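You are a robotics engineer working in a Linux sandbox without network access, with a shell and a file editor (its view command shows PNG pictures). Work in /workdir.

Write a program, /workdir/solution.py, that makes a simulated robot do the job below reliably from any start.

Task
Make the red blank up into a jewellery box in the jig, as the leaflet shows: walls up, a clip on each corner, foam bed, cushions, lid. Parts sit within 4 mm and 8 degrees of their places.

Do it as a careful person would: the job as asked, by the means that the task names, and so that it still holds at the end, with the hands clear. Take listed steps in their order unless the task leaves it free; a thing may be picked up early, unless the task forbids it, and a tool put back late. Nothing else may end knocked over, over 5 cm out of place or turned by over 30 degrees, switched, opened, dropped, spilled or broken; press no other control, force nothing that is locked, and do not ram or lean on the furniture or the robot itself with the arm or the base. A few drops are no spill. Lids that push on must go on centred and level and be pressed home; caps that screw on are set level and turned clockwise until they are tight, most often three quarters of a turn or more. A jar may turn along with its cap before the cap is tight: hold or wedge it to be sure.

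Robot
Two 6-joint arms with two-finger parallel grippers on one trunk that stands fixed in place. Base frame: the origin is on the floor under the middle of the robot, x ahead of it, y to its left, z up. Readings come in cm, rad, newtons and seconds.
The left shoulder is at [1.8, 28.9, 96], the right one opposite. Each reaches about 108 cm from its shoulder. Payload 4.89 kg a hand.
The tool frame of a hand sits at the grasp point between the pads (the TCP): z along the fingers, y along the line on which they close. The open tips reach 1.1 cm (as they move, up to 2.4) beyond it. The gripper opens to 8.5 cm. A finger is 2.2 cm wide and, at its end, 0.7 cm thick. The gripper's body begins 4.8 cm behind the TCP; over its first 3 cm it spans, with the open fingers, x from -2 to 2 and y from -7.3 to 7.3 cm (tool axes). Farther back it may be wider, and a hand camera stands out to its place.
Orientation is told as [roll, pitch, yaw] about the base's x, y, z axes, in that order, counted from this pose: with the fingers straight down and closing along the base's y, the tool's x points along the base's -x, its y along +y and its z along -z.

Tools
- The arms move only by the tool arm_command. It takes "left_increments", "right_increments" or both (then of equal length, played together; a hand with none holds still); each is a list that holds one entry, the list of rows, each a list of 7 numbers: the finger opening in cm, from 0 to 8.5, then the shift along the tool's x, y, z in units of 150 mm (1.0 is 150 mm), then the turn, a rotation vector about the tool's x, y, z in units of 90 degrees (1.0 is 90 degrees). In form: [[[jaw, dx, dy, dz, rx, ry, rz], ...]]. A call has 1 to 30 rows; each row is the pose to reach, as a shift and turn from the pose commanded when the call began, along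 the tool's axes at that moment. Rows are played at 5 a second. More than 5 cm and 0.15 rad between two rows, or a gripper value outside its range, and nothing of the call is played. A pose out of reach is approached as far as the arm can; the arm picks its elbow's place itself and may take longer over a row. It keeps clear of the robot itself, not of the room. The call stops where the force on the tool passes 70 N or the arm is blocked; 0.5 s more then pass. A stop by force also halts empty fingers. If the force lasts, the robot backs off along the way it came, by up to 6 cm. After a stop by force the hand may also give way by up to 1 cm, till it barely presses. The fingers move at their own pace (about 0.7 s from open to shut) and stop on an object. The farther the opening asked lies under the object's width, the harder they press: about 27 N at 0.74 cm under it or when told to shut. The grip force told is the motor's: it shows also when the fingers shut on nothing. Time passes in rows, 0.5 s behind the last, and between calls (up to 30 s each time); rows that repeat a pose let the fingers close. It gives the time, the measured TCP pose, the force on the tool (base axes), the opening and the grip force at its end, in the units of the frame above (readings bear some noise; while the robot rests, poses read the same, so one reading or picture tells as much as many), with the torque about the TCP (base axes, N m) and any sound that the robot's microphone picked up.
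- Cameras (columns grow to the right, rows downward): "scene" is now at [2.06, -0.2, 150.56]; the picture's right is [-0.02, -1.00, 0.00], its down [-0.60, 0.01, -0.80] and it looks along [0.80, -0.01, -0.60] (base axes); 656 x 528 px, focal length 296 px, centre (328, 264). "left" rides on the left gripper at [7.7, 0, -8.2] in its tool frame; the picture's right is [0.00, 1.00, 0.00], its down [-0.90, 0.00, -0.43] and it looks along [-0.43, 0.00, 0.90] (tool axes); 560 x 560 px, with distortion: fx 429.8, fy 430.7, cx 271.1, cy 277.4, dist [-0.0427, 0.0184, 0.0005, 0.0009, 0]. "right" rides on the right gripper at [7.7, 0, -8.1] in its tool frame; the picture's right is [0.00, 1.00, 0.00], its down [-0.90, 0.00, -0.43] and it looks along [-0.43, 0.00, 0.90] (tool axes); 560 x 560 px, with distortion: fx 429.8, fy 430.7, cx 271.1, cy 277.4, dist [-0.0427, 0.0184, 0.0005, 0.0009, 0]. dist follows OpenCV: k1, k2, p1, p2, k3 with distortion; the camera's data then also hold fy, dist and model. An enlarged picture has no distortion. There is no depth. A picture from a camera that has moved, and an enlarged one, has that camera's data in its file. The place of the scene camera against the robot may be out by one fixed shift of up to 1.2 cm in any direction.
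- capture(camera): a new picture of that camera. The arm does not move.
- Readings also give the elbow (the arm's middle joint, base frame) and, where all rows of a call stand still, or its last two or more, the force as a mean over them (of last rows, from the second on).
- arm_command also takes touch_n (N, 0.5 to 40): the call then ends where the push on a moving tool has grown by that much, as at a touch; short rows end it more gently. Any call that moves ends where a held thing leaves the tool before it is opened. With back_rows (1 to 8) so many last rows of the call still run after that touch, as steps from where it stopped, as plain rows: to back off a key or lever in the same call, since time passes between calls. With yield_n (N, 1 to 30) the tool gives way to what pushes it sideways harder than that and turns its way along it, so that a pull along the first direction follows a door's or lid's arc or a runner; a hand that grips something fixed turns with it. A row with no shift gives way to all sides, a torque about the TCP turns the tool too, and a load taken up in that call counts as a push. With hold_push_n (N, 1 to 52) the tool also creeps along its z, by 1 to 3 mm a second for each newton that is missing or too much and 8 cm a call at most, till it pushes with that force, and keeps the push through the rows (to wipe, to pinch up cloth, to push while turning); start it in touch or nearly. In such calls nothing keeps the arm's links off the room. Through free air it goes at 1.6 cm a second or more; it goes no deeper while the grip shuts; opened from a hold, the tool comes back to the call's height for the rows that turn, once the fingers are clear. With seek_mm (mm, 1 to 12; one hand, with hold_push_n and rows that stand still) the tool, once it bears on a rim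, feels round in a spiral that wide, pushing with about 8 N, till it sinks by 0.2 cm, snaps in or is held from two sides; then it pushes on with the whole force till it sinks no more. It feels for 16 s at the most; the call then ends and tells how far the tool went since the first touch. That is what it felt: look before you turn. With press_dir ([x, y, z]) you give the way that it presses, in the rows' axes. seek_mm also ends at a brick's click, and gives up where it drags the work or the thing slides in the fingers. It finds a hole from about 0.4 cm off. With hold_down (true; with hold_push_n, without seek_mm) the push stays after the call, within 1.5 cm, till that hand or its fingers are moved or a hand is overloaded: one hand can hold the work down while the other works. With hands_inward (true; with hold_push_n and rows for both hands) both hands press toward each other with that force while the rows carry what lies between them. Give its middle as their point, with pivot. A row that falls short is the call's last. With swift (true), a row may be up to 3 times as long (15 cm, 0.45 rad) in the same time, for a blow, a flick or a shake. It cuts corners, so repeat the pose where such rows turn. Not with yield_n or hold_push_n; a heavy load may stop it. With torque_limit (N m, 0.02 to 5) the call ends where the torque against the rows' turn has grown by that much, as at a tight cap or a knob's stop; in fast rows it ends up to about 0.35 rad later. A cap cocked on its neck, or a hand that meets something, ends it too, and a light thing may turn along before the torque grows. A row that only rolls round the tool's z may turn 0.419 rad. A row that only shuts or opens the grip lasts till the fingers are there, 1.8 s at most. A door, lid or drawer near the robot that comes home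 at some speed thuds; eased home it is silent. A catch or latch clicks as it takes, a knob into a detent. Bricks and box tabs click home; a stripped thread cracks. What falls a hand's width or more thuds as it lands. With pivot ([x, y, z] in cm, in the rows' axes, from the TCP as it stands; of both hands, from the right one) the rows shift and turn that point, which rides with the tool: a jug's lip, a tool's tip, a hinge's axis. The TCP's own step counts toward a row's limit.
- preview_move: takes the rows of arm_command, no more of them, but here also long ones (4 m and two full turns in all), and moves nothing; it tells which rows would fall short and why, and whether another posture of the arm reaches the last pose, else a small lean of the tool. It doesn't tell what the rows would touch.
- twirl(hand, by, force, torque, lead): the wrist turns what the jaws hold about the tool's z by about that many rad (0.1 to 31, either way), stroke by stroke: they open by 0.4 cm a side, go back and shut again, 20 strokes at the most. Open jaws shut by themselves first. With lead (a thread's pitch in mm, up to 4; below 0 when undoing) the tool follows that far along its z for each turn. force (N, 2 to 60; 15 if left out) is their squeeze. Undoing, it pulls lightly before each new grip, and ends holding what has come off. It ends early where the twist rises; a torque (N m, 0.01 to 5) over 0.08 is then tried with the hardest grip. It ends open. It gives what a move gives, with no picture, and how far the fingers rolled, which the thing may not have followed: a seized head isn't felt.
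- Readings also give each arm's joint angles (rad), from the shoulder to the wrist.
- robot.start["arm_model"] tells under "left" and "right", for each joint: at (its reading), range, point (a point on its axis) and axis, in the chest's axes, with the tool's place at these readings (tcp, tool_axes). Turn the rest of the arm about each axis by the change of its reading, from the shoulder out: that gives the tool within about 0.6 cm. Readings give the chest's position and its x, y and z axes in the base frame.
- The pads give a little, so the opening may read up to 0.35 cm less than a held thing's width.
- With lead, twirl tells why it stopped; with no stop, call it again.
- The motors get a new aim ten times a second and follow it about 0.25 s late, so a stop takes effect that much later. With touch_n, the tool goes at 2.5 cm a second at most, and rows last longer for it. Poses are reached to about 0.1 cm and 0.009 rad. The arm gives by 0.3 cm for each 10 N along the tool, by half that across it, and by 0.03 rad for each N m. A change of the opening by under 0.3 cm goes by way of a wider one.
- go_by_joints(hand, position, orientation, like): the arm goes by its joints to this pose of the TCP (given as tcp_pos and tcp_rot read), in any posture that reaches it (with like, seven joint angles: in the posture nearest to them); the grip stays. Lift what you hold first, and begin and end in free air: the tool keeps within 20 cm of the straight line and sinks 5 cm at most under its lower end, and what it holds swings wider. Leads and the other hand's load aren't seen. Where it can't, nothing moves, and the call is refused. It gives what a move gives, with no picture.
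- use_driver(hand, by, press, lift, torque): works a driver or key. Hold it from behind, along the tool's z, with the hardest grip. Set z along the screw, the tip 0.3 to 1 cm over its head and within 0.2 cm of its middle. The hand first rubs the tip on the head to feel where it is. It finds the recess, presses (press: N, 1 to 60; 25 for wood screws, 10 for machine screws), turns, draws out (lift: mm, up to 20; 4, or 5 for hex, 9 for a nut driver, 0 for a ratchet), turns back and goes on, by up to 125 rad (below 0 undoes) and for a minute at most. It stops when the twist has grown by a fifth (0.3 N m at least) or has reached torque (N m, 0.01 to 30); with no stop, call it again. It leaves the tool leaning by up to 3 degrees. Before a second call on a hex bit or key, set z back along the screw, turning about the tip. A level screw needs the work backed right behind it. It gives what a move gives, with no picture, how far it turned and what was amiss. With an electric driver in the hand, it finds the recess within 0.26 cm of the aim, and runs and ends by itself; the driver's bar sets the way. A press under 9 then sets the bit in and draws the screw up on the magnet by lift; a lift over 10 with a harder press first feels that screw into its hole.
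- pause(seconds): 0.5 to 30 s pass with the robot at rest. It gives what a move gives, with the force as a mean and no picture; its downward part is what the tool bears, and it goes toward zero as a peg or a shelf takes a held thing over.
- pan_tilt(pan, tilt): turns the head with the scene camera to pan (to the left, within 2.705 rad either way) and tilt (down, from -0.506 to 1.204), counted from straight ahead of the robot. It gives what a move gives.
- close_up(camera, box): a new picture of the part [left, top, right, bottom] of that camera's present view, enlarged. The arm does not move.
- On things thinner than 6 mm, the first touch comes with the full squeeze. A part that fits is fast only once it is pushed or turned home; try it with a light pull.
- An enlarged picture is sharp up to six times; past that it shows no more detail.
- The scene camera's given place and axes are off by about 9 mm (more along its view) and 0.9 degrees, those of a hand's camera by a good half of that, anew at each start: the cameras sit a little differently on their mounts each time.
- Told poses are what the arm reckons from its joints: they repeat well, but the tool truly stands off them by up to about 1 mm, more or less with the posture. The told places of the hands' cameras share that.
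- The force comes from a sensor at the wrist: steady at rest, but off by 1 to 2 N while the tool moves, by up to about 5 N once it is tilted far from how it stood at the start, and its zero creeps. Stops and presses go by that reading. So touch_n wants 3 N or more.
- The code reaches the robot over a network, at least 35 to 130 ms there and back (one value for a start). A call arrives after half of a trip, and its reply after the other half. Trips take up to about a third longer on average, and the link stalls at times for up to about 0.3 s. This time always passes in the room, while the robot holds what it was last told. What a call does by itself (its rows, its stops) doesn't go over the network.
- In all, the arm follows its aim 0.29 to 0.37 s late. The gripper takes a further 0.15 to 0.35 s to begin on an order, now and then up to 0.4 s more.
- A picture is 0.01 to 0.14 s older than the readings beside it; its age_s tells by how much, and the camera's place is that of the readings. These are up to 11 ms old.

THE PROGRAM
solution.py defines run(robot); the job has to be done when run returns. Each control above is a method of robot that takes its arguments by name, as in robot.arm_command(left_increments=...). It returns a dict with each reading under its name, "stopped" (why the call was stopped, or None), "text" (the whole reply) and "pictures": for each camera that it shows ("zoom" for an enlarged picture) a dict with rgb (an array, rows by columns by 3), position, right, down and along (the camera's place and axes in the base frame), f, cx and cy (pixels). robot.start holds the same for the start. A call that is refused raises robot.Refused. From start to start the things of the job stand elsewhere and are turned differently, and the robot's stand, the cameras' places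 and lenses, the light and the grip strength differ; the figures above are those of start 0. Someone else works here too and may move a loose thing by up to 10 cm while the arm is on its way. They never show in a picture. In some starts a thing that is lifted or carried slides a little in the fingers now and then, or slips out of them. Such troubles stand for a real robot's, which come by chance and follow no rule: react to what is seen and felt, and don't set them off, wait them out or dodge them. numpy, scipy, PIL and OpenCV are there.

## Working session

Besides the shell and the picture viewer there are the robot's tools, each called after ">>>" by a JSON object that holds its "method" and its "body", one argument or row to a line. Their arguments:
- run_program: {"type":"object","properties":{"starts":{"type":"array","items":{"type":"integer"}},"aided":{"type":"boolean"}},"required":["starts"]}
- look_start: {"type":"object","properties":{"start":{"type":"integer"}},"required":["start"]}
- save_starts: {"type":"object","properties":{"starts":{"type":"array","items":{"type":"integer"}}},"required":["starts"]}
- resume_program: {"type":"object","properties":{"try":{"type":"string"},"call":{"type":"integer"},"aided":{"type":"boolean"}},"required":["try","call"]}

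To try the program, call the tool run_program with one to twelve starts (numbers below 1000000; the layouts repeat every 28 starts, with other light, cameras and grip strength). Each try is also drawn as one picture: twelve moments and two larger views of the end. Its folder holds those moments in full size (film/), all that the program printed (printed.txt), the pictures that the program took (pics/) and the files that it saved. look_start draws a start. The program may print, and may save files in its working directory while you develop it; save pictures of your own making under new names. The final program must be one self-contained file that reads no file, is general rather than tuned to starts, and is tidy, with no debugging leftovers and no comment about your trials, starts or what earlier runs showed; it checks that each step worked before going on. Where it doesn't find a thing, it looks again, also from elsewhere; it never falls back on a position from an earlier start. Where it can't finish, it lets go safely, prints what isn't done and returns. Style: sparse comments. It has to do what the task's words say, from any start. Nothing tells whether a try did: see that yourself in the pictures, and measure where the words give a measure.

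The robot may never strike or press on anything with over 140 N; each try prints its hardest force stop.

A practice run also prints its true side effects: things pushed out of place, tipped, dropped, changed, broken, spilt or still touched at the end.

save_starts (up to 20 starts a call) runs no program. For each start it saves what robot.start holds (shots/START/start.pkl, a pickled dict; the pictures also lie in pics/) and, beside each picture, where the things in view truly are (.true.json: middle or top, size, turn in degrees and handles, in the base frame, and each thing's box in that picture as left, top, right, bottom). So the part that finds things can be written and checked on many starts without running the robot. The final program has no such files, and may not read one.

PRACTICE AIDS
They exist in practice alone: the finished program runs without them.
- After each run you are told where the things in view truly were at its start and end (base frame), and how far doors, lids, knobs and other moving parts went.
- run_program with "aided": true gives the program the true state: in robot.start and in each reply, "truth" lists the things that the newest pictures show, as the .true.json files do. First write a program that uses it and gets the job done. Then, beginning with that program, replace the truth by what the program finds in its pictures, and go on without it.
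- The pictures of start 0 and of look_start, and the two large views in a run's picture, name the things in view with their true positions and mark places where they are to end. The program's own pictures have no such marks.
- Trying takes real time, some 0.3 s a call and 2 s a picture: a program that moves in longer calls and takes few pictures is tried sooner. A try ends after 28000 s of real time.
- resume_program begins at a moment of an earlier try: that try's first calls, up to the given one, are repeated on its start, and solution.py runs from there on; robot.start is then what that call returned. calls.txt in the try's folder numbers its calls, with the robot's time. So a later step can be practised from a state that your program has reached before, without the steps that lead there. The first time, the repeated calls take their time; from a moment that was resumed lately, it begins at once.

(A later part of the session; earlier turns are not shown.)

>>> {"method": "run_program", "body": {
  "starts": [159,187,151,152,161,153,121,126,127,130,132,137],
  "aided": true
}}

```text
start 159: the program ran to its end; ended at 1824 s after 728 calls; force stops 1, the hardest at 70 N; side effects: none; picture: runs/024_start159/film.png
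truly, at the start (base frame, cm): red tray blank middle [74.2, 9.0, 77.1], turned -90.0 degrees; corner clip middle [63.5, -8.1, 75.2], turned -9.0 degrees; corner clip middle [86.8, -13.2, 74.0], turned 84.0 degrees; corner clip middle [70.8, -28.4, 75.2], turned -49.0 degrees; foam bed middle [77.2, -43.0, 75.2], turned 149.0 degrees; ring cushion middle [89.5, -27.7, 75.5], turned 58.0 degrees; ring cushion middle [64.2, -44.2, 75.7], turned 34.0 degrees; ribboned lid middle [82.3, 32.4, 75.8], turned -83.0 degrees; red tray blank left wall middle [74.2, 17.0, 77.1], turned to -0.0 degrees (shut 90.0, open 0.0); red tray blank near wall middle [67.7, 9.0, 77.1], turned to -0.0 degrees (shut 90.0, open 0.0); forming jig middle [76.2, -11.5, 75.7], turned -90.0 degrees; plywood board middle [74.2, -9.0, 75.0], turned -90.0 degrees; red tray blank far wall middle [80.7, 9.0, 77.1], turned to -0.0 degrees (shut 90.0, open 0.0); red tray blank right wall middle [74.2, 1.0, 77.1], turned to -0.0 degrees (shut 90.0, open 0.0); front left blank near short wall middle [88.5, 20.6, 73.1], turned to 0.0 degrees (shut 0.0, open 90.0); maroon box lid middle [94.0, -26.0, 73.8], turned -93.0 degrees
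truly, at the end (base frame, cm): red tray blank middle [76.3, -11.5, 75.3], turned -90.0 degrees; ribboned lid middle [76.2, -11.5, 79.0], turned -90.0 degrees
truly, parts that move: red tray blank left wall turns from 90 (shut) to 0 (open) degrees: -0 at the start, -0 to 89.8 on the way, 88 at the end; red tray blank near wall turns from 90 (shut) to 0 (open) degrees: -0 at the start, -0 to 89.9 on the way, 85.3 at the end; red tray blank far wall turns from 90 (shut) to 0 (open) degrees: -0 at the start, -0 to 90 on the way, 88.6 at the end; red tray blank right wall turns from 90 (shut) to 0 (open) degrees: -0 at the start, -0 to 88 on the way, 86.6 at the end; front left blank near short wall turns from 0 (shut) to 90 (open) degrees: 0 at the start, 0 to 0 on the way, 0 at the end; front right blank near short wall turns from 0 (shut) to 90 (open) degrees: 0 at the start, 0 to 0 on the way, 0 at the end; front right blank right long wall turns from 0 (shut) to 90 (open) degrees: 0 at the start, 0 to 0 on the way, 0 at the end; front left blank left long wall turns from 0 (shut) to 90 (open) degrees: 0 at the start, 0 to 0 on the way, 0 at the end
The box is made up.

start 187: the program ran to its end; ended at 1213 s after 450 calls; force stops 0; side effects: none; picture: runs/024_start187/film.png
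truly, at the start (base frame, cm): red tray blank middle [74.2, 9.0, 77.1], turned -90.0 degrees; corner clip middle [63.5, -8.1, 75.2], turned -8.0 degrees; corner clip middle [90.0, -4.8, 73.5], turned 172.0 degrees; corner clip middle [86.8, -13.2, 74.0], turned 84.0 degrees; corner clip middle [70.8, -28.4, 75.2], turned -49.0 degrees; foam bed middle [77.2, -43.0, 75.2], turned 149.0 degrees; ring cushion middle [89.5, -27.7, 75.5], turned 58.0 degrees; ring cushion middle [64.2, -44.2, 75.7], turned 34.0 degrees; ribboned lid middle [82.3, 32.5, 75.8], turned -83.0 degrees; red tray blank left wall middle [74.2, 17.0, 77.1], turned to -0.0 degrees (shut 90.0, open 0.0); red tray blank near wall middle [67.7, 9.0, 77.1], turned to -0.0 degrees (shut 90.0, open 0.0); red tray blank far wall middle [80.7, 9.0, 77.1], turned to -0.0 degrees (shut 90.0, open 0.0); red tray blank right wall middle [74.2, 1.0, 77.1], turned to -0.0 degrees (shut 90.0, open 0.0); front left blank near short wall middle [88.5, 20.7, 73.1], turned to 0.0 degrees (shut 0.0, open 90.0); forming jig middle [76.2, -11.5, 75.7], turned -90.0 degrees; front right blank near short wall middle [88.5, 4.5, 73.1], turned to 0.0 degrees (shut 0.0, open 90.0)
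truly, at the end (base frame, cm): red tray blank middle [74.2, 9.0, 77.1], turned -90.0 degrees; corner clip middle [63.5, -8.1, 75.2], turned -8.0 degrees; corner clip middle [79.2, -31.0, 74.9], turned -76.0 degrees; corner clip middle [67.2, -23.5, 75.2], turned 60.0 degrees; corner clip middle [70.8, -28.4, 75.2], turned -49.0 degrees; foam bed middle [77.2, -43.0, 75.2], turned 149.0 degrees; ring cushion middle [89.5, -27.7, 75.5], turned 58.0 degrees; ring cushion middle [64.2, -44.2, 75.7], turned 34.0 degrees; ribboned lid middle [82.3, 32.5, 75.8], turned -83.0 degrees
truly, parts that move: red tray blank left wall turns from 90 (shut) to 0 (open) degrees: -0 at the start, -0 to -0 on the way, -0 at the end; red tray blank near wall turns from 90 (shut) to 0 (open) degrees: -0 at the start, -0 to -0 on the way, -0 at the end; red tray blank far wall turns from 90 (shut) to 0 (open) degrees: -0 at the start, -0 to -0 on the way, -0 at the end; red tray blank right wall turns from 90 (shut) to 0 (open) degrees: -0 at the start, -0 to -0 on the way, -0 at the end; front left blank near short wall turns from 0 (shut) to 90 (open) degrees: 0 at the start, 0 to 0 on the way, 0 at the end; front right blank near short wall turns from 0 (shut) to 90 (open) degrees: 0 at the start, 0 to 0 on the way, 0 at the end; front right blank right long wall turns from 0 (shut) to 90 (open) degrees: 0 at the start, 0 to 0 on the way, 0 at the end; front left blank left long wall turns from 0 (shut) to 90 (open) degrees: 0 at the start, 0 to 0 on the way, 0 at the end
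Stopped: a clip could not be picked up. Not done: walls, clips, foam bed, cushions, lid.

start 151: the program ran to its end; ended at 1124 s after 475 calls; force stops 1, the hardest at 70 N; side effects: none; picture: runs/024_start151/film.png
truly, at the start (base frame, cm): red tray blank middle [79.2, 4.0, 77.1], turned -90.0 degrees; corner clip middle [72.0, -33.2, 75.2], turned 106.0 degrees; corner clip middle [71.3, -44.7, 75.2], turned 63.0 degrees; corner clip middle [94.5, -20.2, 74.0], turned -23.0 degrees; corner clip middle [93.4, -31.5, 75.4], turned 144.0 degrees; foam bed middle [79.2, -47.5, 75.2], turned -90.0 degrees; ring cushion middle [94.6, -38.5, 74.3], turned -93.0 degrees; ring cushion middle [88.5, -50.8, 75.7], turned 178.0 degrees; ribboned lid middle [73.2, 27.5, 75.8], turned 175.0 degrees; red tray blank near wall middle [72.7, 4.0, 77.1], turned to -0.0 degrees (shut 90.0, open 0.0); red tray blank left wall middle [79.2, 12.0, 77.1], turned to -0.0 degrees (shut 90.0, open 0.0); red tray blank right wall middle [79.2, -4.0, 77.1], turned to -0.0 degrees (shut 90.0, open 0.0); red tray blank far wall middle [85.7, 4.0, 77.1], turned to -0.0 degrees (shut 90.0, open 0.0); plywood board middle [79.2, -14.0, 75.0], turned -90.0 degrees; forming jig middle [81.2, -16.5, 75.7], turned -90.0 degrees; front left blank near short wall middle [93.5, 15.7, 73.1], turned to 0.0 degrees (shut 0.0, open 90.0)
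truly, at the end (base frame, cm): red tray blank middle [81.3, -16.5, 75.3], turned -90.0 degrees; ribboned lid middle [81.2, -16.5, 79.0], turned 90.0 degrees
truly, parts that move: red tray blank near wall turns from 90 (shut) to 0 (open) degrees: -0 at the start, -0 to 89.1 on the way, 85.1 at the end; red tray blank left wall turns from 90 (shut) to 0 (open) degrees: -0 at the start, -0 to 89 on the way, 87.8 at the end; red tray blank right wall turns from 90 (shut) to 0 (open) degrees: -0 at the start, -0 to 89.5 on the way, 87 at the end; red tray blank far wall turns from 90 (shut) to 0 (open) degrees: -0 at the start, -0 to 90 on the way, 88.9 at the end; front left blank near short wall turns from 0 (shut) to 90 (open) degrees: 0 at the start, 0 to 0 on the way, 0 at the end; front right blank near short wall turns from 0 (shut) to 90 (open) degrees: 0 at the start, 0 to 0 on the way, 0 at the end; front right blank right long wall turns from 0 (shut) to 90 (open) degrees: 0 at the start, 0 to 0 on the way, 0 at the end; front left blank left long wall turns from 0 (shut) to 90 (open) degrees: 0 at the start, 0 to 0 on the way, 0 at the end
The box is made up.

start 152: the program ran to its end; ended at 1301 s after 563 calls; force stops 0; side effects: none; picture: runs/024_start152/film.png
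truly, at the start (base frame, cm): red tray blank middle [84.2, 14.0, 77.1], turned -90.0 degrees; corner clip middle [100.9, -9.6, 74.0], turned 75.0 degrees; corner clip middle [101.0, -26.2, 74.0], turned 89.0 degrees; corner clip middle [76.0, 3.5, 75.2], turned -138.0 degrees; corner clip middle [78.1, -44.1, 75.2], turned 8.0 degrees; foam bed middle [88.1, -36.8, 75.2], turned -15.0 degrees; ring cushion middle [75.6, -33.4, 75.7], turned 44.0 degrees; ring cushion middle [74.1, -14.4, 75.7], turned -20.0 degrees; ribboned lid middle [81.1, 36.7, 76.1], turned 172.0 degrees; red tray blank near wall middle [77.7, 14.0, 77.1], turned to -0.0 degrees (shut 90.0, open 0.0); red tray blank left wall middle [84.2, 22.0, 77.1], turned to -0.0 degrees (shut 90.0, open 0.0); red tray blank right wall middle [84.2, 6.0, 77.1], turned to -0.0 degrees (shut 90.0, open 0.0)
truly, at the end (base frame, cm): red tray blank middle [86.3, -6.5, 75.3], turned -90.0 degrees; corner clip middle [82.0, -0.7, 77.7], turned 90.0 degrees; corner clip middle [90.6, -12.3, 77.7], turned -90.0 degrees; ring cushion middle [85.9, -9.3, 76.7], turned 90.0 degrees; ribboned lid middle [86.3, -6.5, 79.0], turned -90.0 degrees; kitchen scale tare button middle [29.5, -59.0, 73.9], slid to -0.0 (shut 0.0, open 0.2); kitchen scale middle [35.0, -67.6, 72.9], turned 180.0 degrees
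truly, parts that move: red tray blank near wall turns from 90 (shut) to 0 (open) degrees: -0 at the start, -0 to 89.5 on the way, 86.4 at the end; red tray blank left wall turns from 90 (shut) to 0 (open) degrees: -0 at the start, -0 to 89.4 on the way, 87.8 at the end; red tray blank right wall turns from 90 (shut) to 0 (open) degrees: -0 at the start, -0 to 90 on the way, 87.1 at the end; red tray blank far wall turns from 90 (shut) to 0 (open) degrees: -0 at the start, -0 to 89.9 on the way, 87.4 at the end; front right blank near short wall turns from 0 (shut) to 90 (open) degrees: 0 at the start, 0 to 0 on the way, 0 at the end; front right blank right long wall turns from 0 (shut) to 90 (open) degrees: 0 at the start, 0 to 0 on the way, 0 at the end; kitchen scale tare button slides from 0 (shut) to 2 (open) mm: -0 at the start, -0 to -0 on the way, -0 at the end; front left blank near short wall turns from 0 (shut) to 90 (open) degrees: 0 at the start, 0 to 0 on the way, 0 at the end
The box is made up.

start 161: the program ran to its end; ended at 1386 s after 561 calls; force stops 0; side effects: none; picture: runs/024_start161/film.png
truly, at the start (base frame, cm): red tray blank middle [84.2, -1.0, 77.1], turned -90.0 degrees; corner clip middle [90.1, -40.8, 75.2], turned -40.0 degrees; corner clip middle [73.9, -13.2, 75.2], turned 145.0 degrees; corner clip middle [74.4, -49.9, 75.2], turned -61.0 degrees; foam bed middle [81.8, -62.0, 74.9], turned 85.0 degrees; ring cushion middle [75.4, -22.8, 75.7], turned -160.0 degrees; ring cushion middle [93.8, -48.5, 75.7], turned -157.0 degrees; ribboned lid middle [85.3, 20.1, 76.1], turned 171.0 degrees; red tray blank near wall middle [77.7, -1.0, 77.1], turned to -0.0 degrees (shut 90.0, open 0.0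); red tray blank left wall middle [84.2, 7.0, 77.1], turned to -0.0 degrees (shut 90.0, open 0.0)
truly, at the end (base frame, cm): red tray blank middle [86.3, -21.5, 75.3], turned -90.0 degrees; corner clip middle [90.5, -15.7, 77.7], turned 0.0 degrees; ring cushion middle [86.1, -24.3, 76.7], turned -90.0 degrees; ribboned lid middle [86.2, -21.4, 79.0], turned 90.0 degrees
truly, parts that move: red tray blank near wall turns from 90 (shut) to 0 (open) degrees: -0 at the start, -0 to 90.4 on the way, 85.4 at the end; red tray blank left wall turns from 90 (shut) to 0 (open) degrees: -0 at the start, -0 to 88.5 on the way, 86.7 at the end; red tray blank right wall turns from 90 (shut) to 0 (open) degrees: -0 at the start, -0 to 90.2 on the way, 88.1 at the end; red tray blank far wall turns from 90 (shut) to 0 (open) degrees: -0 at the start, -0 to 89.9 on the way, 88.6 at the end; front right blank near short wall turns from 0 (shut) to 90 (open) degrees: 0 at the start, 0 to 0 on the way, 0 at the end; front right blank right long wall turns from 0 (shut) to 90 (open) degrees: 0 at the start, 0 to 0 on the way, 0 at the end; front left blank near short wall turns from 0 (shut) to 90 (open) degrees: 0 at the start, 0 to 0 on the way, 0 at the end; front left blank left long wall turns from 0 (shut) to 90 (open) degrees: 0 at the start, 0 to 0 on the way, 0 at the end
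The box is made up.

start 153: the program ran to its end; ended at 1217 s after 518 calls; force stops 0; side effects: none; picture: runs/024_start153/film.png
truly, at the start (base frame, cm): red tray blank middle [79.2, 19.0, 77.1], turned -90.0 degrees; corner clip middle [73.6, -20.8, 75.2], turned 171.0 degrees; corner clip middle [86.7, -31.8, 75.2], turned -139.0 degrees; corner clip middle [95.6, -15.7, 74.0], turned 1.0 degrees; corner clip middle [69.3, 8.4, 75.2], turned 87.0 degrees; foam bed middle [79.2, -32.5, 75.2], turned -90.0 degrees; ring cushion middle [69.7, -0.5, 75.7], turned -148.0 degrees; ring cushion middle [84.9, -18.8, 75.7], turned -141.0 degrees; ribboned lid middle [83.6, 42.3, 76.0], turned 141.0 degrees; red tray blank near wall middle [72.7, 19.0, 77.1], turned to -0.0 degrees (shut 90.0, open 0.0); red tray blank left wall middle [79.2, 27.0, 77.1], turned to -0.0 degrees (shut 90.0, open 0.0); red tray blank right wall middle [79.2, 11.0, 77.1], turned to -0.0 degrees (shut 90.0, open 0.0); red tray blank far wall middle [85.7, 19.0, 77.1], turned to -0.0 degrees (shut 90.0, open 0.0); plywood board middle [79.2, 1.0, 75.0], turned -90.0 degrees
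truly, at the end (base frame, cm): red tray blank middle [81.3, -1.5, 75.3], turned -90.0 degrees; corner clip middle [85.5, -7.3, 77.7], turned -90.0 degrees; ring cushion middle [81.1, -4.3, 76.7], turned 90.0 degrees; ribboned lid middle [81.2, -1.5, 79.0], turned -90.0 degrees; kitchen scale middle [30.0, -62.6, 72.9], turned 180.0 degrees
truly, parts that move: red tray blank near wall turns from 90 (shut) to 0 (open) degrees: -0 at the start, -0 to 90.5 on the way, 85.4 at the end; red tray blank left wall turns from 90 (shut) to 0 (open) degrees: -0 at the start, -0 to 89.9 on the way, 88.8 at the end; red tray blank right wall turns from 90 (shut) to 0 (open) degrees: -0 at the start, -0 to 87.1 on the way, 85.8 at the end; red tray blank far wall turns from 90 (shut) to 0 (open) degrees: -0 at the start, -0 to 90.3 on the way, 88.5 at the end; front right blank near short wall turns from 0 (shut) to 90 (open) degrees: 0 at the start, 0 to 0 on the way, 0 at the end; front right blank right long wall turns from 0 (shut) to 90 (open) degrees: 0 at the start, 0 to 0 on the way, 0 at the end; kitchen scale tare button slides from 0 (shut) to 2 (open) mm: -0 at the start, -0 to -0 on the way, -0 at the end; front left blank near short wall turns from 0 (shut) to 90 (open) degrees: 0 at the start, 0 to 0 on the way, 0 at the end
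The box is made up.

start 121: the program ran to its end; ended at 1117 s after 492 calls; force stops 0; side effects: none; picture: runs/024_start121/film.png
truly, at the start (base frame, cm): red tray blank middle [84.2, 14.0, 77.1], turned -90.0 degrees; corner clip middle [76.9, -30.7, 75.2], turned -164.0 degrees; corner clip middle [71.4, -21.5, 73.8], turned 171.0 degrees; corner clip middle [75.1, 5.5, 75.2], turned 151.0 degrees; corner clip middle [87.1, -27.0, 75.2], turned 30.0 degrees; foam bed middle [87.9, -36.7, 75.2], turned -18.0 degrees; ring cushion middle [102.5, -23.9, 75.2], turned -150.0 degrees; ring cushion middle [74.3, -39.0, 75.7], turned -140.0 degrees; ribboned lid middle [79.9, 37.0, 76.0], turned -21.0 degrees; red tray blank near wall middle [77.7, 14.0, 77.1], turned to -0.0 degrees (shut 90.0, open 0.0); red tray blank left wall middle [84.2, 22.0, 77.1], turned to -0.0 degrees (shut 90.0, open 0.0); red tray blank right wall middle [84.2, 6.0, 77.1], turned to -0.0 degrees (shut 90.0, open 0.0)
truly, at the end (base frame, cm): red tray blank middle [86.3, -6.5, 75.3], turned -90.0 degrees; corner clip middle [90.5, -12.3, 77.7], turned -90.0 degrees; ribboned lid middle [86.2, -6.6, 79.0], turned 90.0 degrees; kitchen scale tare button middle [29.5, -59.0, 73.9], slid to -0.0 (shut 0.0, open 0.2); kitchen scale middle [35.0, -67.6, 72.9], turned 180.0 degrees
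truly, parts that move: red tray blank near wall turns from 90 (shut) to 0 (open) degrees: -0 at the start, -0 to 89.5 on the way, 85.3 at the end; red tray blank left wall turns from 90 (shut) to 0 (open) degrees: -0 at the start, -0 to 89.8 on the way, 88.9 at the end; red tray blank right wall turns from 90 (shut) to 0 (open) degrees: -0 at the start, -0 to 89.8 on the way, 85.7 at the end; red tray blank far wall turns from 90 (shut) to 0 (open) degrees: -0 at the start, -0 to 89.8 on the way, 88.7 at the end; front right blank near short wall turns from 0 (shut) to 90 (open) degrees: 0 at the start, 0 to 0 on the way, 0 at the end; front right blank right long wall turns from 0 (shut) to 90 (open) degrees: 0 at the start, 0 to 0 on the way, 0 at the end; kitchen scale tare button slides from 0 (shut) to 2 (open) mm: -0 at the start, -0 to -0 on the way, -0 at the end; front left blank near short wall turns from 0 (shut) to 90 (open) degrees: 0 at the start, 0 to 0 on the way, 0 at the end
The box is made up.

start 126: the program ran to its end; ended at 1104 s after 488 calls; force stops 0; side effects: none; picture: runs/024_start126/film.png
truly, at the start (base frame, cm): red tray blank middle [79.2, 9.0, 77.1], turned -90.0 degrees; corner clip middle [78.2, -41.0, 75.2], turned -92.0 degrees; corner clip middle [66.6, -9.9, 73.8], turned 127.0 degrees; corner clip middle [90.6, -34.3, 75.2], turned 91.0 degrees; corner clip middle [86.2, -22.9, 75.2], turned 163.0 degrees; foam bed middle [81.6, -52.3, 74.9], turned -52.0 degrees; ring cushion middle [93.2, -17.3, 76.1], turned -107.0 degrees; ring cushion middle [84.6, -29.7, 75.7], turned 8.0 degrees; ribboned lid middle [88.3, 28.1, 75.9], turned 156.0 degrees; red tray blank left wall middle [79.2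, 17.0, 77.1], turned to -0.0 degrees (shut 90.0, open 0.0); red tray blank near wall middle [72.7, 9.0, 77.1], turned to -0.0 degrees (shut 90.0, open 0.0); red tray blank far wall middle [85.7, 9.0, 77.1], turned to -0.0 degrees (shut 90.0, open 0.0); red tray blank right wall middle [79.2, 1.0, 77.1], turned to -0.0 degrees (shut 90.0, open 0.0); forming jig middle [81.2, -11.5, 75.7], turned -90.0 degrees; front left blank near short wall middle [93.5, 20.6, 73.1], turned to 0.0 degrees (shut 0.0, open 90.0); plywood board middle [79.2, -9.0, 75.0], turned -90.0 degrees
truly, at the end (base frame, cm): red tray blank middle [81.3, -11.5, 75.3], turned -90.0 degrees; ribboned lid middle [81.2, -11.5, 79.0], turned -90.0 degrees; kitchen scale middle [30.0, -72.6, 72.9], turned 180.0 degrees
truly, parts that move: red tray blank left wall turns from 90 (shut) to 0 (open) degrees: -0 at the start, -0 to 89.3 on the way, 87.8 at the end; red tray blank near wall turns from 90 (shut) to 0 (open) degrees: -0 at the start, -0 to 89.7 on the way, 85.2 at the end; red tray blank far wall turns from 90 (shut) to 0 (open) degrees: -0 at the start, -0 to 90.6 on the way, 88.8 at the end; red tray blank right wall turns from 90 (shut) to 0 (open) degrees: -0 at the start, -0 to 88.2 on the way, 86.9 at the end; front left blank near short wall turns from 0 (shut) to 90 (open) degrees: 0 at the start, 0 to 0 on the way, 0 at the end; front right blank near short wall turns from 0 (shut) to 90 (open) degrees: 0 at the start, 0 to 0 on the way, 0 at the end; front right blank right long wall turns from 0 (shut) to 90 (open) degrees: 0 at the start, 0 to 0 on the way, 0 at the end; front left blank left long wall turns from 0 (shut) to 90 (open) degrees: 0 at the start, 0 to 0 on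 the way, 0 at the end
The box is made up.

start 127: the program ran to its end; ended at 1084 s after 475 calls; force stops 1, the hardest at 70 N; side effects: none; picture: runs/024_start127/film.png
truly, at the start (base frame, cm): red tray blank middle [84.2, 19.0, 77.1], turned -90.0 degrees; corner clip middle [85.9, -30.1, 75.2], turned -74.0 degrees; corner clip middle [79.3, -30.0, 75.2], turned -8.0 degrees; corner clip middle [73.4, 1.4, 75.2], turned 140.0 degrees; corner clip middle [98.5, -19.2, 74.7], turned -9.0 degrees; foam bed middle [81.9, -41.1, 75.1], turned -115.0 degrees; ring cushion middle [79.0, -17.3, 75.7], turned 72.0 degrees; ring cushion middle [92.4, -29.7, 75.7], turned 88.0 degrees; ribboned lid middle [80.8, 43.6, 76.0], turned 112.0 degrees; red tray blank near wall middle [77.7, 19.0, 77.1], turned to -0.0 degrees (shut 90.0, open 0.0); red tray blank left wall middle [84.2, 27.0, 77.1], turned to -0.0 degrees (shut 90.0, open 0.0); red tray blank right wall middle [84.2, 11.0, 77.1], turned to -0.0 degrees (shut 90.0, open 0.0); red tray blank far wall middle [90.7, 19.0, 77.1], turned to -0.0 degrees (shut 90.0, open 0.0); kitchen scale tare button middle [29.5, -54.0, 73.9], slid to -0.0 (shut 0.0, open 0.2)
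truly, at the end (base frame, cm): red tray blank middle [86.3, -1.5, 75.3], turned -90.0 degrees; corner clip middle [81.9, 4.3, 77.7], turned 90.0 degrees; ribboned lid middle [86.2, -1.5, 79.0], turned -90.0 degrees; kitchen scale tare button middle [29.5, -54.0, 73.9], slid to -0.0 (shut 0.0, open 0.2); kitchen scale middle [35.0, -62.6, 72.9], turned 180.0 degrees
truly, parts that move: red tray blank near wall turns from 90 (shut) to 0 (open) degrees: -0 at the start, -0 to 89.7 on the way, 85.8 at the end; red tray blank left wall turns from 90 (shut) to 0 (open) degrees: -0 at the start, -0 to 91.5 on the way, 88.2 at the end; red tray blank right wall turns from 90 (shut) to 0 (open) degrees: -0 at the start, -0 to 88.3 on the way, 86.5 at the end; red tray blank far wall turns from 90 (shut) to 0 (open) degrees: -0 at the start, -0 to 89.7 on the way, 88.3 at the end; kitchen scale tare button slides from 0 (shut) to 2 (open) mm: -0 at the start, -0 to -0 on the way, -0 at the end; front right blank near short wall turns from 0 (shut) to 90 (open) degrees: 0 at the start, 0 to 0 on the way, 0 at the end; front right blank right long wall turns from 0 (shut) to 90 (open) degrees: 0 at the start, 0 to 0 on the way, 0 at the end; front left blank near short wall turns from 0 (shut) to 90 (open) degrees: 0 at the start, 0 to 0 on the way, 0 at the end
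The box is made up.

start 130: the program ran to its end; ended at 1121 s after 478 calls; force stops 0; side effects: none; picture: runs/024_start130/film.png
truly, at the start (base frame, cm): red tray blank middle [84.2, 9.0, 77.1], turned -90.0 degrees; corner clip middle [100.2, -25.0, 74.0], turned 180.0 degrees; corner clip middle [76.8, -29.1, 75.2], turned -42.0 degrees; corner clip middle [76.6, 0.2, 75.2], turned -114.0 degrees; corner clip middle [76.3, -38.7, 75.2], turned 8.0 degrees; foam bed middle [88.7, -51.4, 75.1], turned 114.0 degrees; ring cushion middle [98.5, -33.7, 75.7], turned 52.0 degrees; ring cushion middle [98.3, -18.4, 75.9], turned -121.0 degrees; ribboned lid middle [78.8, 34.0, 76.0], turned 120.0 degrees; red tray blank near wall middle [77.7, 9.0, 77.1], turned to -0.0 degrees (shut 90.0, open 0.0); red tray blank left wall middle [84.2, 17.0, 77.1], turned to -0.0 degrees (shut 90.0, open 0.0); red tray blank right wall middle [84.2, 1.0, 77.1], turned to -0.0 degrees (shut 90.0, open 0.0); red tray blank far wall middle [90.7, 9.0, 77.1], turned to -0.0 degrees (shut 90.0, open 0.0); forming jig middle [86.2, -11.5, 75.7], turned -90.0 degrees; plywood board middle [84.2, -9.0, 75.0], turned -90.0 degrees
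truly, at the end (base frame, cm): red tray blank middle [86.3, -11.4, 75.3], turned -90.0 degrees; corner clip middle [90.5, -17.3, 77.7], turned -90.0 degrees; ribboned lid middle [86.2, -11.5, 79.0], turned -90.0 degrees; kitchen scale tare button middle [29.5, -64.0, 73.9], slid to -0.0 (shut 0.0, open 0.2); kitchen scale middle [35.0, -72.6, 72.9], turned 180.0 degrees
truly, parts that move: red tray blank near wall turns from 90 (shut) to 0 (open) degrees: -0 at the start, -0 to 89.5 on the way, 85.5 at the end; red tray blank left wall turns from 90 (shut) to 0 (open) degrees: -0 at the start, -0 to 92.7 on the way, 89.1 at the end; red tray blank right wall turns from 90 (shut) to 0 (open) degrees: -0 at the start, -0 to 89 on the way, 85.6 at the end; red tray blank far wall turns from 90 (shut) to 0 (open) degrees: -0 at the start, -0 to 90.7 on the way, 88.4 at the end; front right blank near short wall turns from 0 (shut) to 90 (open) degrees: 0 at the start, 0 to 0 on the way, 0 at the end; front right blank right long wall turns from 0 (shut) to 90 (open) degrees: 0 at the start, 0 to 0 on the way, 0 at the end; front left blank near short wall turns from 0 (shut) to 90 (open) degrees: 0 at the start, 0 to 0 on the way, 0 at the end; front left blank left long wall turns from 0 (shut) to 90 (open) degrees: 0 at the start, 0 to 0 on the way, 0 at the end
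The box is made up.

start 132: the program ran to its end; ended at 1119 s after 472 calls; force stops 1, the hardest at 70 N; side effects: none; picture: runs/024_start132/film.png
truly, at the start (base frame, cm): red tray blank middle [74.2, 9.0, 77.1], turned -90.0 degrees; corner clip middle [66.6, -9.4, 75.2], turned -128.0 degrees; corner clip middle [77.2, -22.4, 75.2], turned 2.0 degrees; corner clip middle [63.0, -39.2, 75.2], turned -47.0 degrees; corner clip middle [61.4, -22.0, 73.8], turned 5.0 degrees; foam bed middle [76.5, -50.2, 75.2], turned 140.0 degrees; ring cushion middle [90.6, -32.3, 75.7], turned -72.0 degrees; ring cushion middle [88.2, -12.4, 76.1], turned -74.0 degrees; ribboned lid middle [70.9, 30.4, 76.1], turned -28.0 degrees; red tray blank near wall middle [67.7, 9.0, 77.1], turned to -0.0 degrees (shut 90.0, open 0.0); red tray blank left wall middle [74.2, 17.0, 77.1], turned to -0.0 degrees (shut 90.0, open 0.0); red tray blank right wall middle [74.2, 1.0, 77.1], turned to -0.0 degrees (shut 90.0, open 0.0); red tray blank far wall middle [80.7, 9.0, 77.1], turned to -0.0 degrees (shut 90.0, open 0.0); plywood board middle [74.2, -9.0, 75.0], turned -90.0 degrees; small packing box middle [95.5, -46.0, 76.5], turned -90.0 degrees; forming jig middle [76.2, -11.5, 75.7], turned -90.0 degrees
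truly, at the end (base frame, cm): red tray blank middle [76.3, -11.5, 75.3], turned -90.0 degrees; corner clip middle [80.5, -5.7, 77.7], turned 0.0 degrees; ribboned lid middle [76.2, -11.5, 79.0], turned -90.0 degrees
truly, parts that move: red tray blank near wall turns from 90 (shut) to 0 (open) degrees: -0 at the start, -0 to 88.5 on the way, 85.1 at the end; red tray blank left wall turns from 90 (shut) to 0 (open) degrees: -0 at the start, -0 to 88.5 on the way, 87.1 at the end; red tray blank right wall turns from 90 (shut) to 0 (open) degrees: -0 at the start, -0.5 to 88.7 on the way, 87.6 at the end; red tray blank far wall turns from 90 (shut) to 0 (open) degrees: -0 at the start, -0 to 90.7 on the way, 88.8 at the end; front right blank near short wall turns from 0 (shut) to 90 (open) degrees: 0 at the start, 0 to 0 on the way, 0 at the end; front right blank right long wall turns from 0 (shut) to 90 (open) degrees: 0 at the start, 0 to 0 on the way, 0 at the end; front left blank near short wall turns from 0 (shut) to 90 (open) degrees: 0 at the start, 0 to 0 on the way, 0 at the end; front left blank left long wall turns from 0 (shut) to 90 (open) degrees: 0 at the start, 0 to 0 on the way, 0 at the end
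The box is made up.

start 137: the program ran to its end; ended at 1219 s after 516 calls; force stops 0; side effects: none; picture: runs/024_start137/film.png
truly, at the start (base frame, cm): red tray blank middle [79.2, 19.0, 77.1], turned -90.0 degrees; corner clip middle [69.6, -34.2, 75.2], turned 171.0 degrees; corner clip middle [82.5, -22.6, 75.2], turned 110.0 degrees; corner clip middle [87.3, -31.4, 75.2], turned -61.0 degrees; corner clip middle [97.0, -24.8, 73.8], turned -27.0 degrees; foam bed middle [79.2, -32.5, 75.2], turned -90.0 degrees; ring cushion middle [76.4, -15.1, 75.7], turned -142.0 degrees; ring cushion middle [96.5, 2.4, 75.8], turned 39.0 degrees; ribboned lid middle [82.7, 39.6, 76.1], turned -36.0 degrees; red tray blank left wall middle [79.2, 27.0, 77.1], turned to -0.0 degrees (shut 90.0, open 0.0); red tray blank near wall middle [72.7, 19.0, 77.1], turned to -0.0 degrees (shut 90.0, open 0.0); red tray blank far wall middle [85.7, 19.0, 77.1], turned to -0.0 degrees (shut 90.0, open 0.0); red tray blank right wall middle [79.2, 11.0, 77.1], turned to -0.0 degrees (shut 90.0, open 0.0); front left blank near short wall middle [93.5, 30.6, 73.1], turned to 0.0 degrees (shut 0.0, open 90.0); batch card middle [97.0, 49.0, 73.1], turned -90.0 degrees; front left blank left long wall middle [99.7, 37.0, 73.1], turned to 0.0 degrees (shut 0.0, open 90.0)
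truly, at the end (base frame, cm): red tray blank middle [81.3, -1.5, 75.3], turned -90.0 degrees; ribboned lid middle [81.2, -1.5, 79.0], turned 90.0 degrees; kitchen scale middle [30.0, -62.6, 72.9], turned 180.0 degrees
truly, parts that move: red tray blank left wall turns from 90 (shut) to 0 (open) degrees: -0 at the start, -0 to 89.2 on the way, 88 at the end; red tray blank near wall turns from 90 (shut) to 0 (open) degrees: -0 at the start, -0 to 90.2 on the way, 85.9 at the end; red tray blank far wall turns from 90 (shut) to 0 (open) degrees: -0 at the start, -0 to 90.6 on the way, 87.9 at the end; red tray blank right wall turns from 90 (shut) to 0 (open) degrees: -0 at the start, -0 to 88.1 on the way, 86.6 at the end; front left blank near short wall turns from 0 (shut) to 90 (open) degrees: 0 at the start, 0 to 0 on the way, 0 at the end; front left blank left long wall turns from 0 (shut) to 90 (open) degrees: 0 at the start, 0 to 0 on the way, 0 at the end; front right blank right long wall turns from 0 (shut) to 90 (open) degrees: 0 at the start, 0 to 0 on the way, 0 at the end; front right blank near short wall turns from 0 (shut) to 90 (open) degrees: 0 at the start, 0 to 0 on the way, 0 at the end
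The box is made up.
```

```bash
cd /workdir/dev; cat lg.sh; wc -l c[0-9]_*.py dbg.py; ls ../ | head -50
```

```text
#!/bin/bash
# lg.sh run_dir from_pattern [width]
cut -c1-400 /workdir/runs/$1/log.txt | sed -n "/$2/,\$p" | grep -v -E "descend|lower |  first|^\[[0-9]+ [0-9]+s\] tray" | sed -E 's/ [0-9]+s\]/]/; s/stopped in row ([0-9]+) \((right|left) hand\)/stop\1/; s/the force on the tool changed by as much.*/touch/; s/\[\[\[far ([0-9.]+)\] \[left ([0-9.]+)\] \[near ([0-9.]+)\] \[right ([0-9.]+)\]\]/W \1 \2 \3 \4/; s/([0-9]\.[0-9]{2})[0-9]/\1/g' | cut -c1-${3:-190}
  240 c1_core.py
  195 c2_shapes.py
  115 c3_fit.py
  186 c4_find.py
  154 c5_site.py
  135 c6_grasp.py
  399 c7_bench.py
  336 c8_job.py
   62 dbg.py
 1822 total
dev
pics
runs
shots
solution.py
start0
tab.py
v
```

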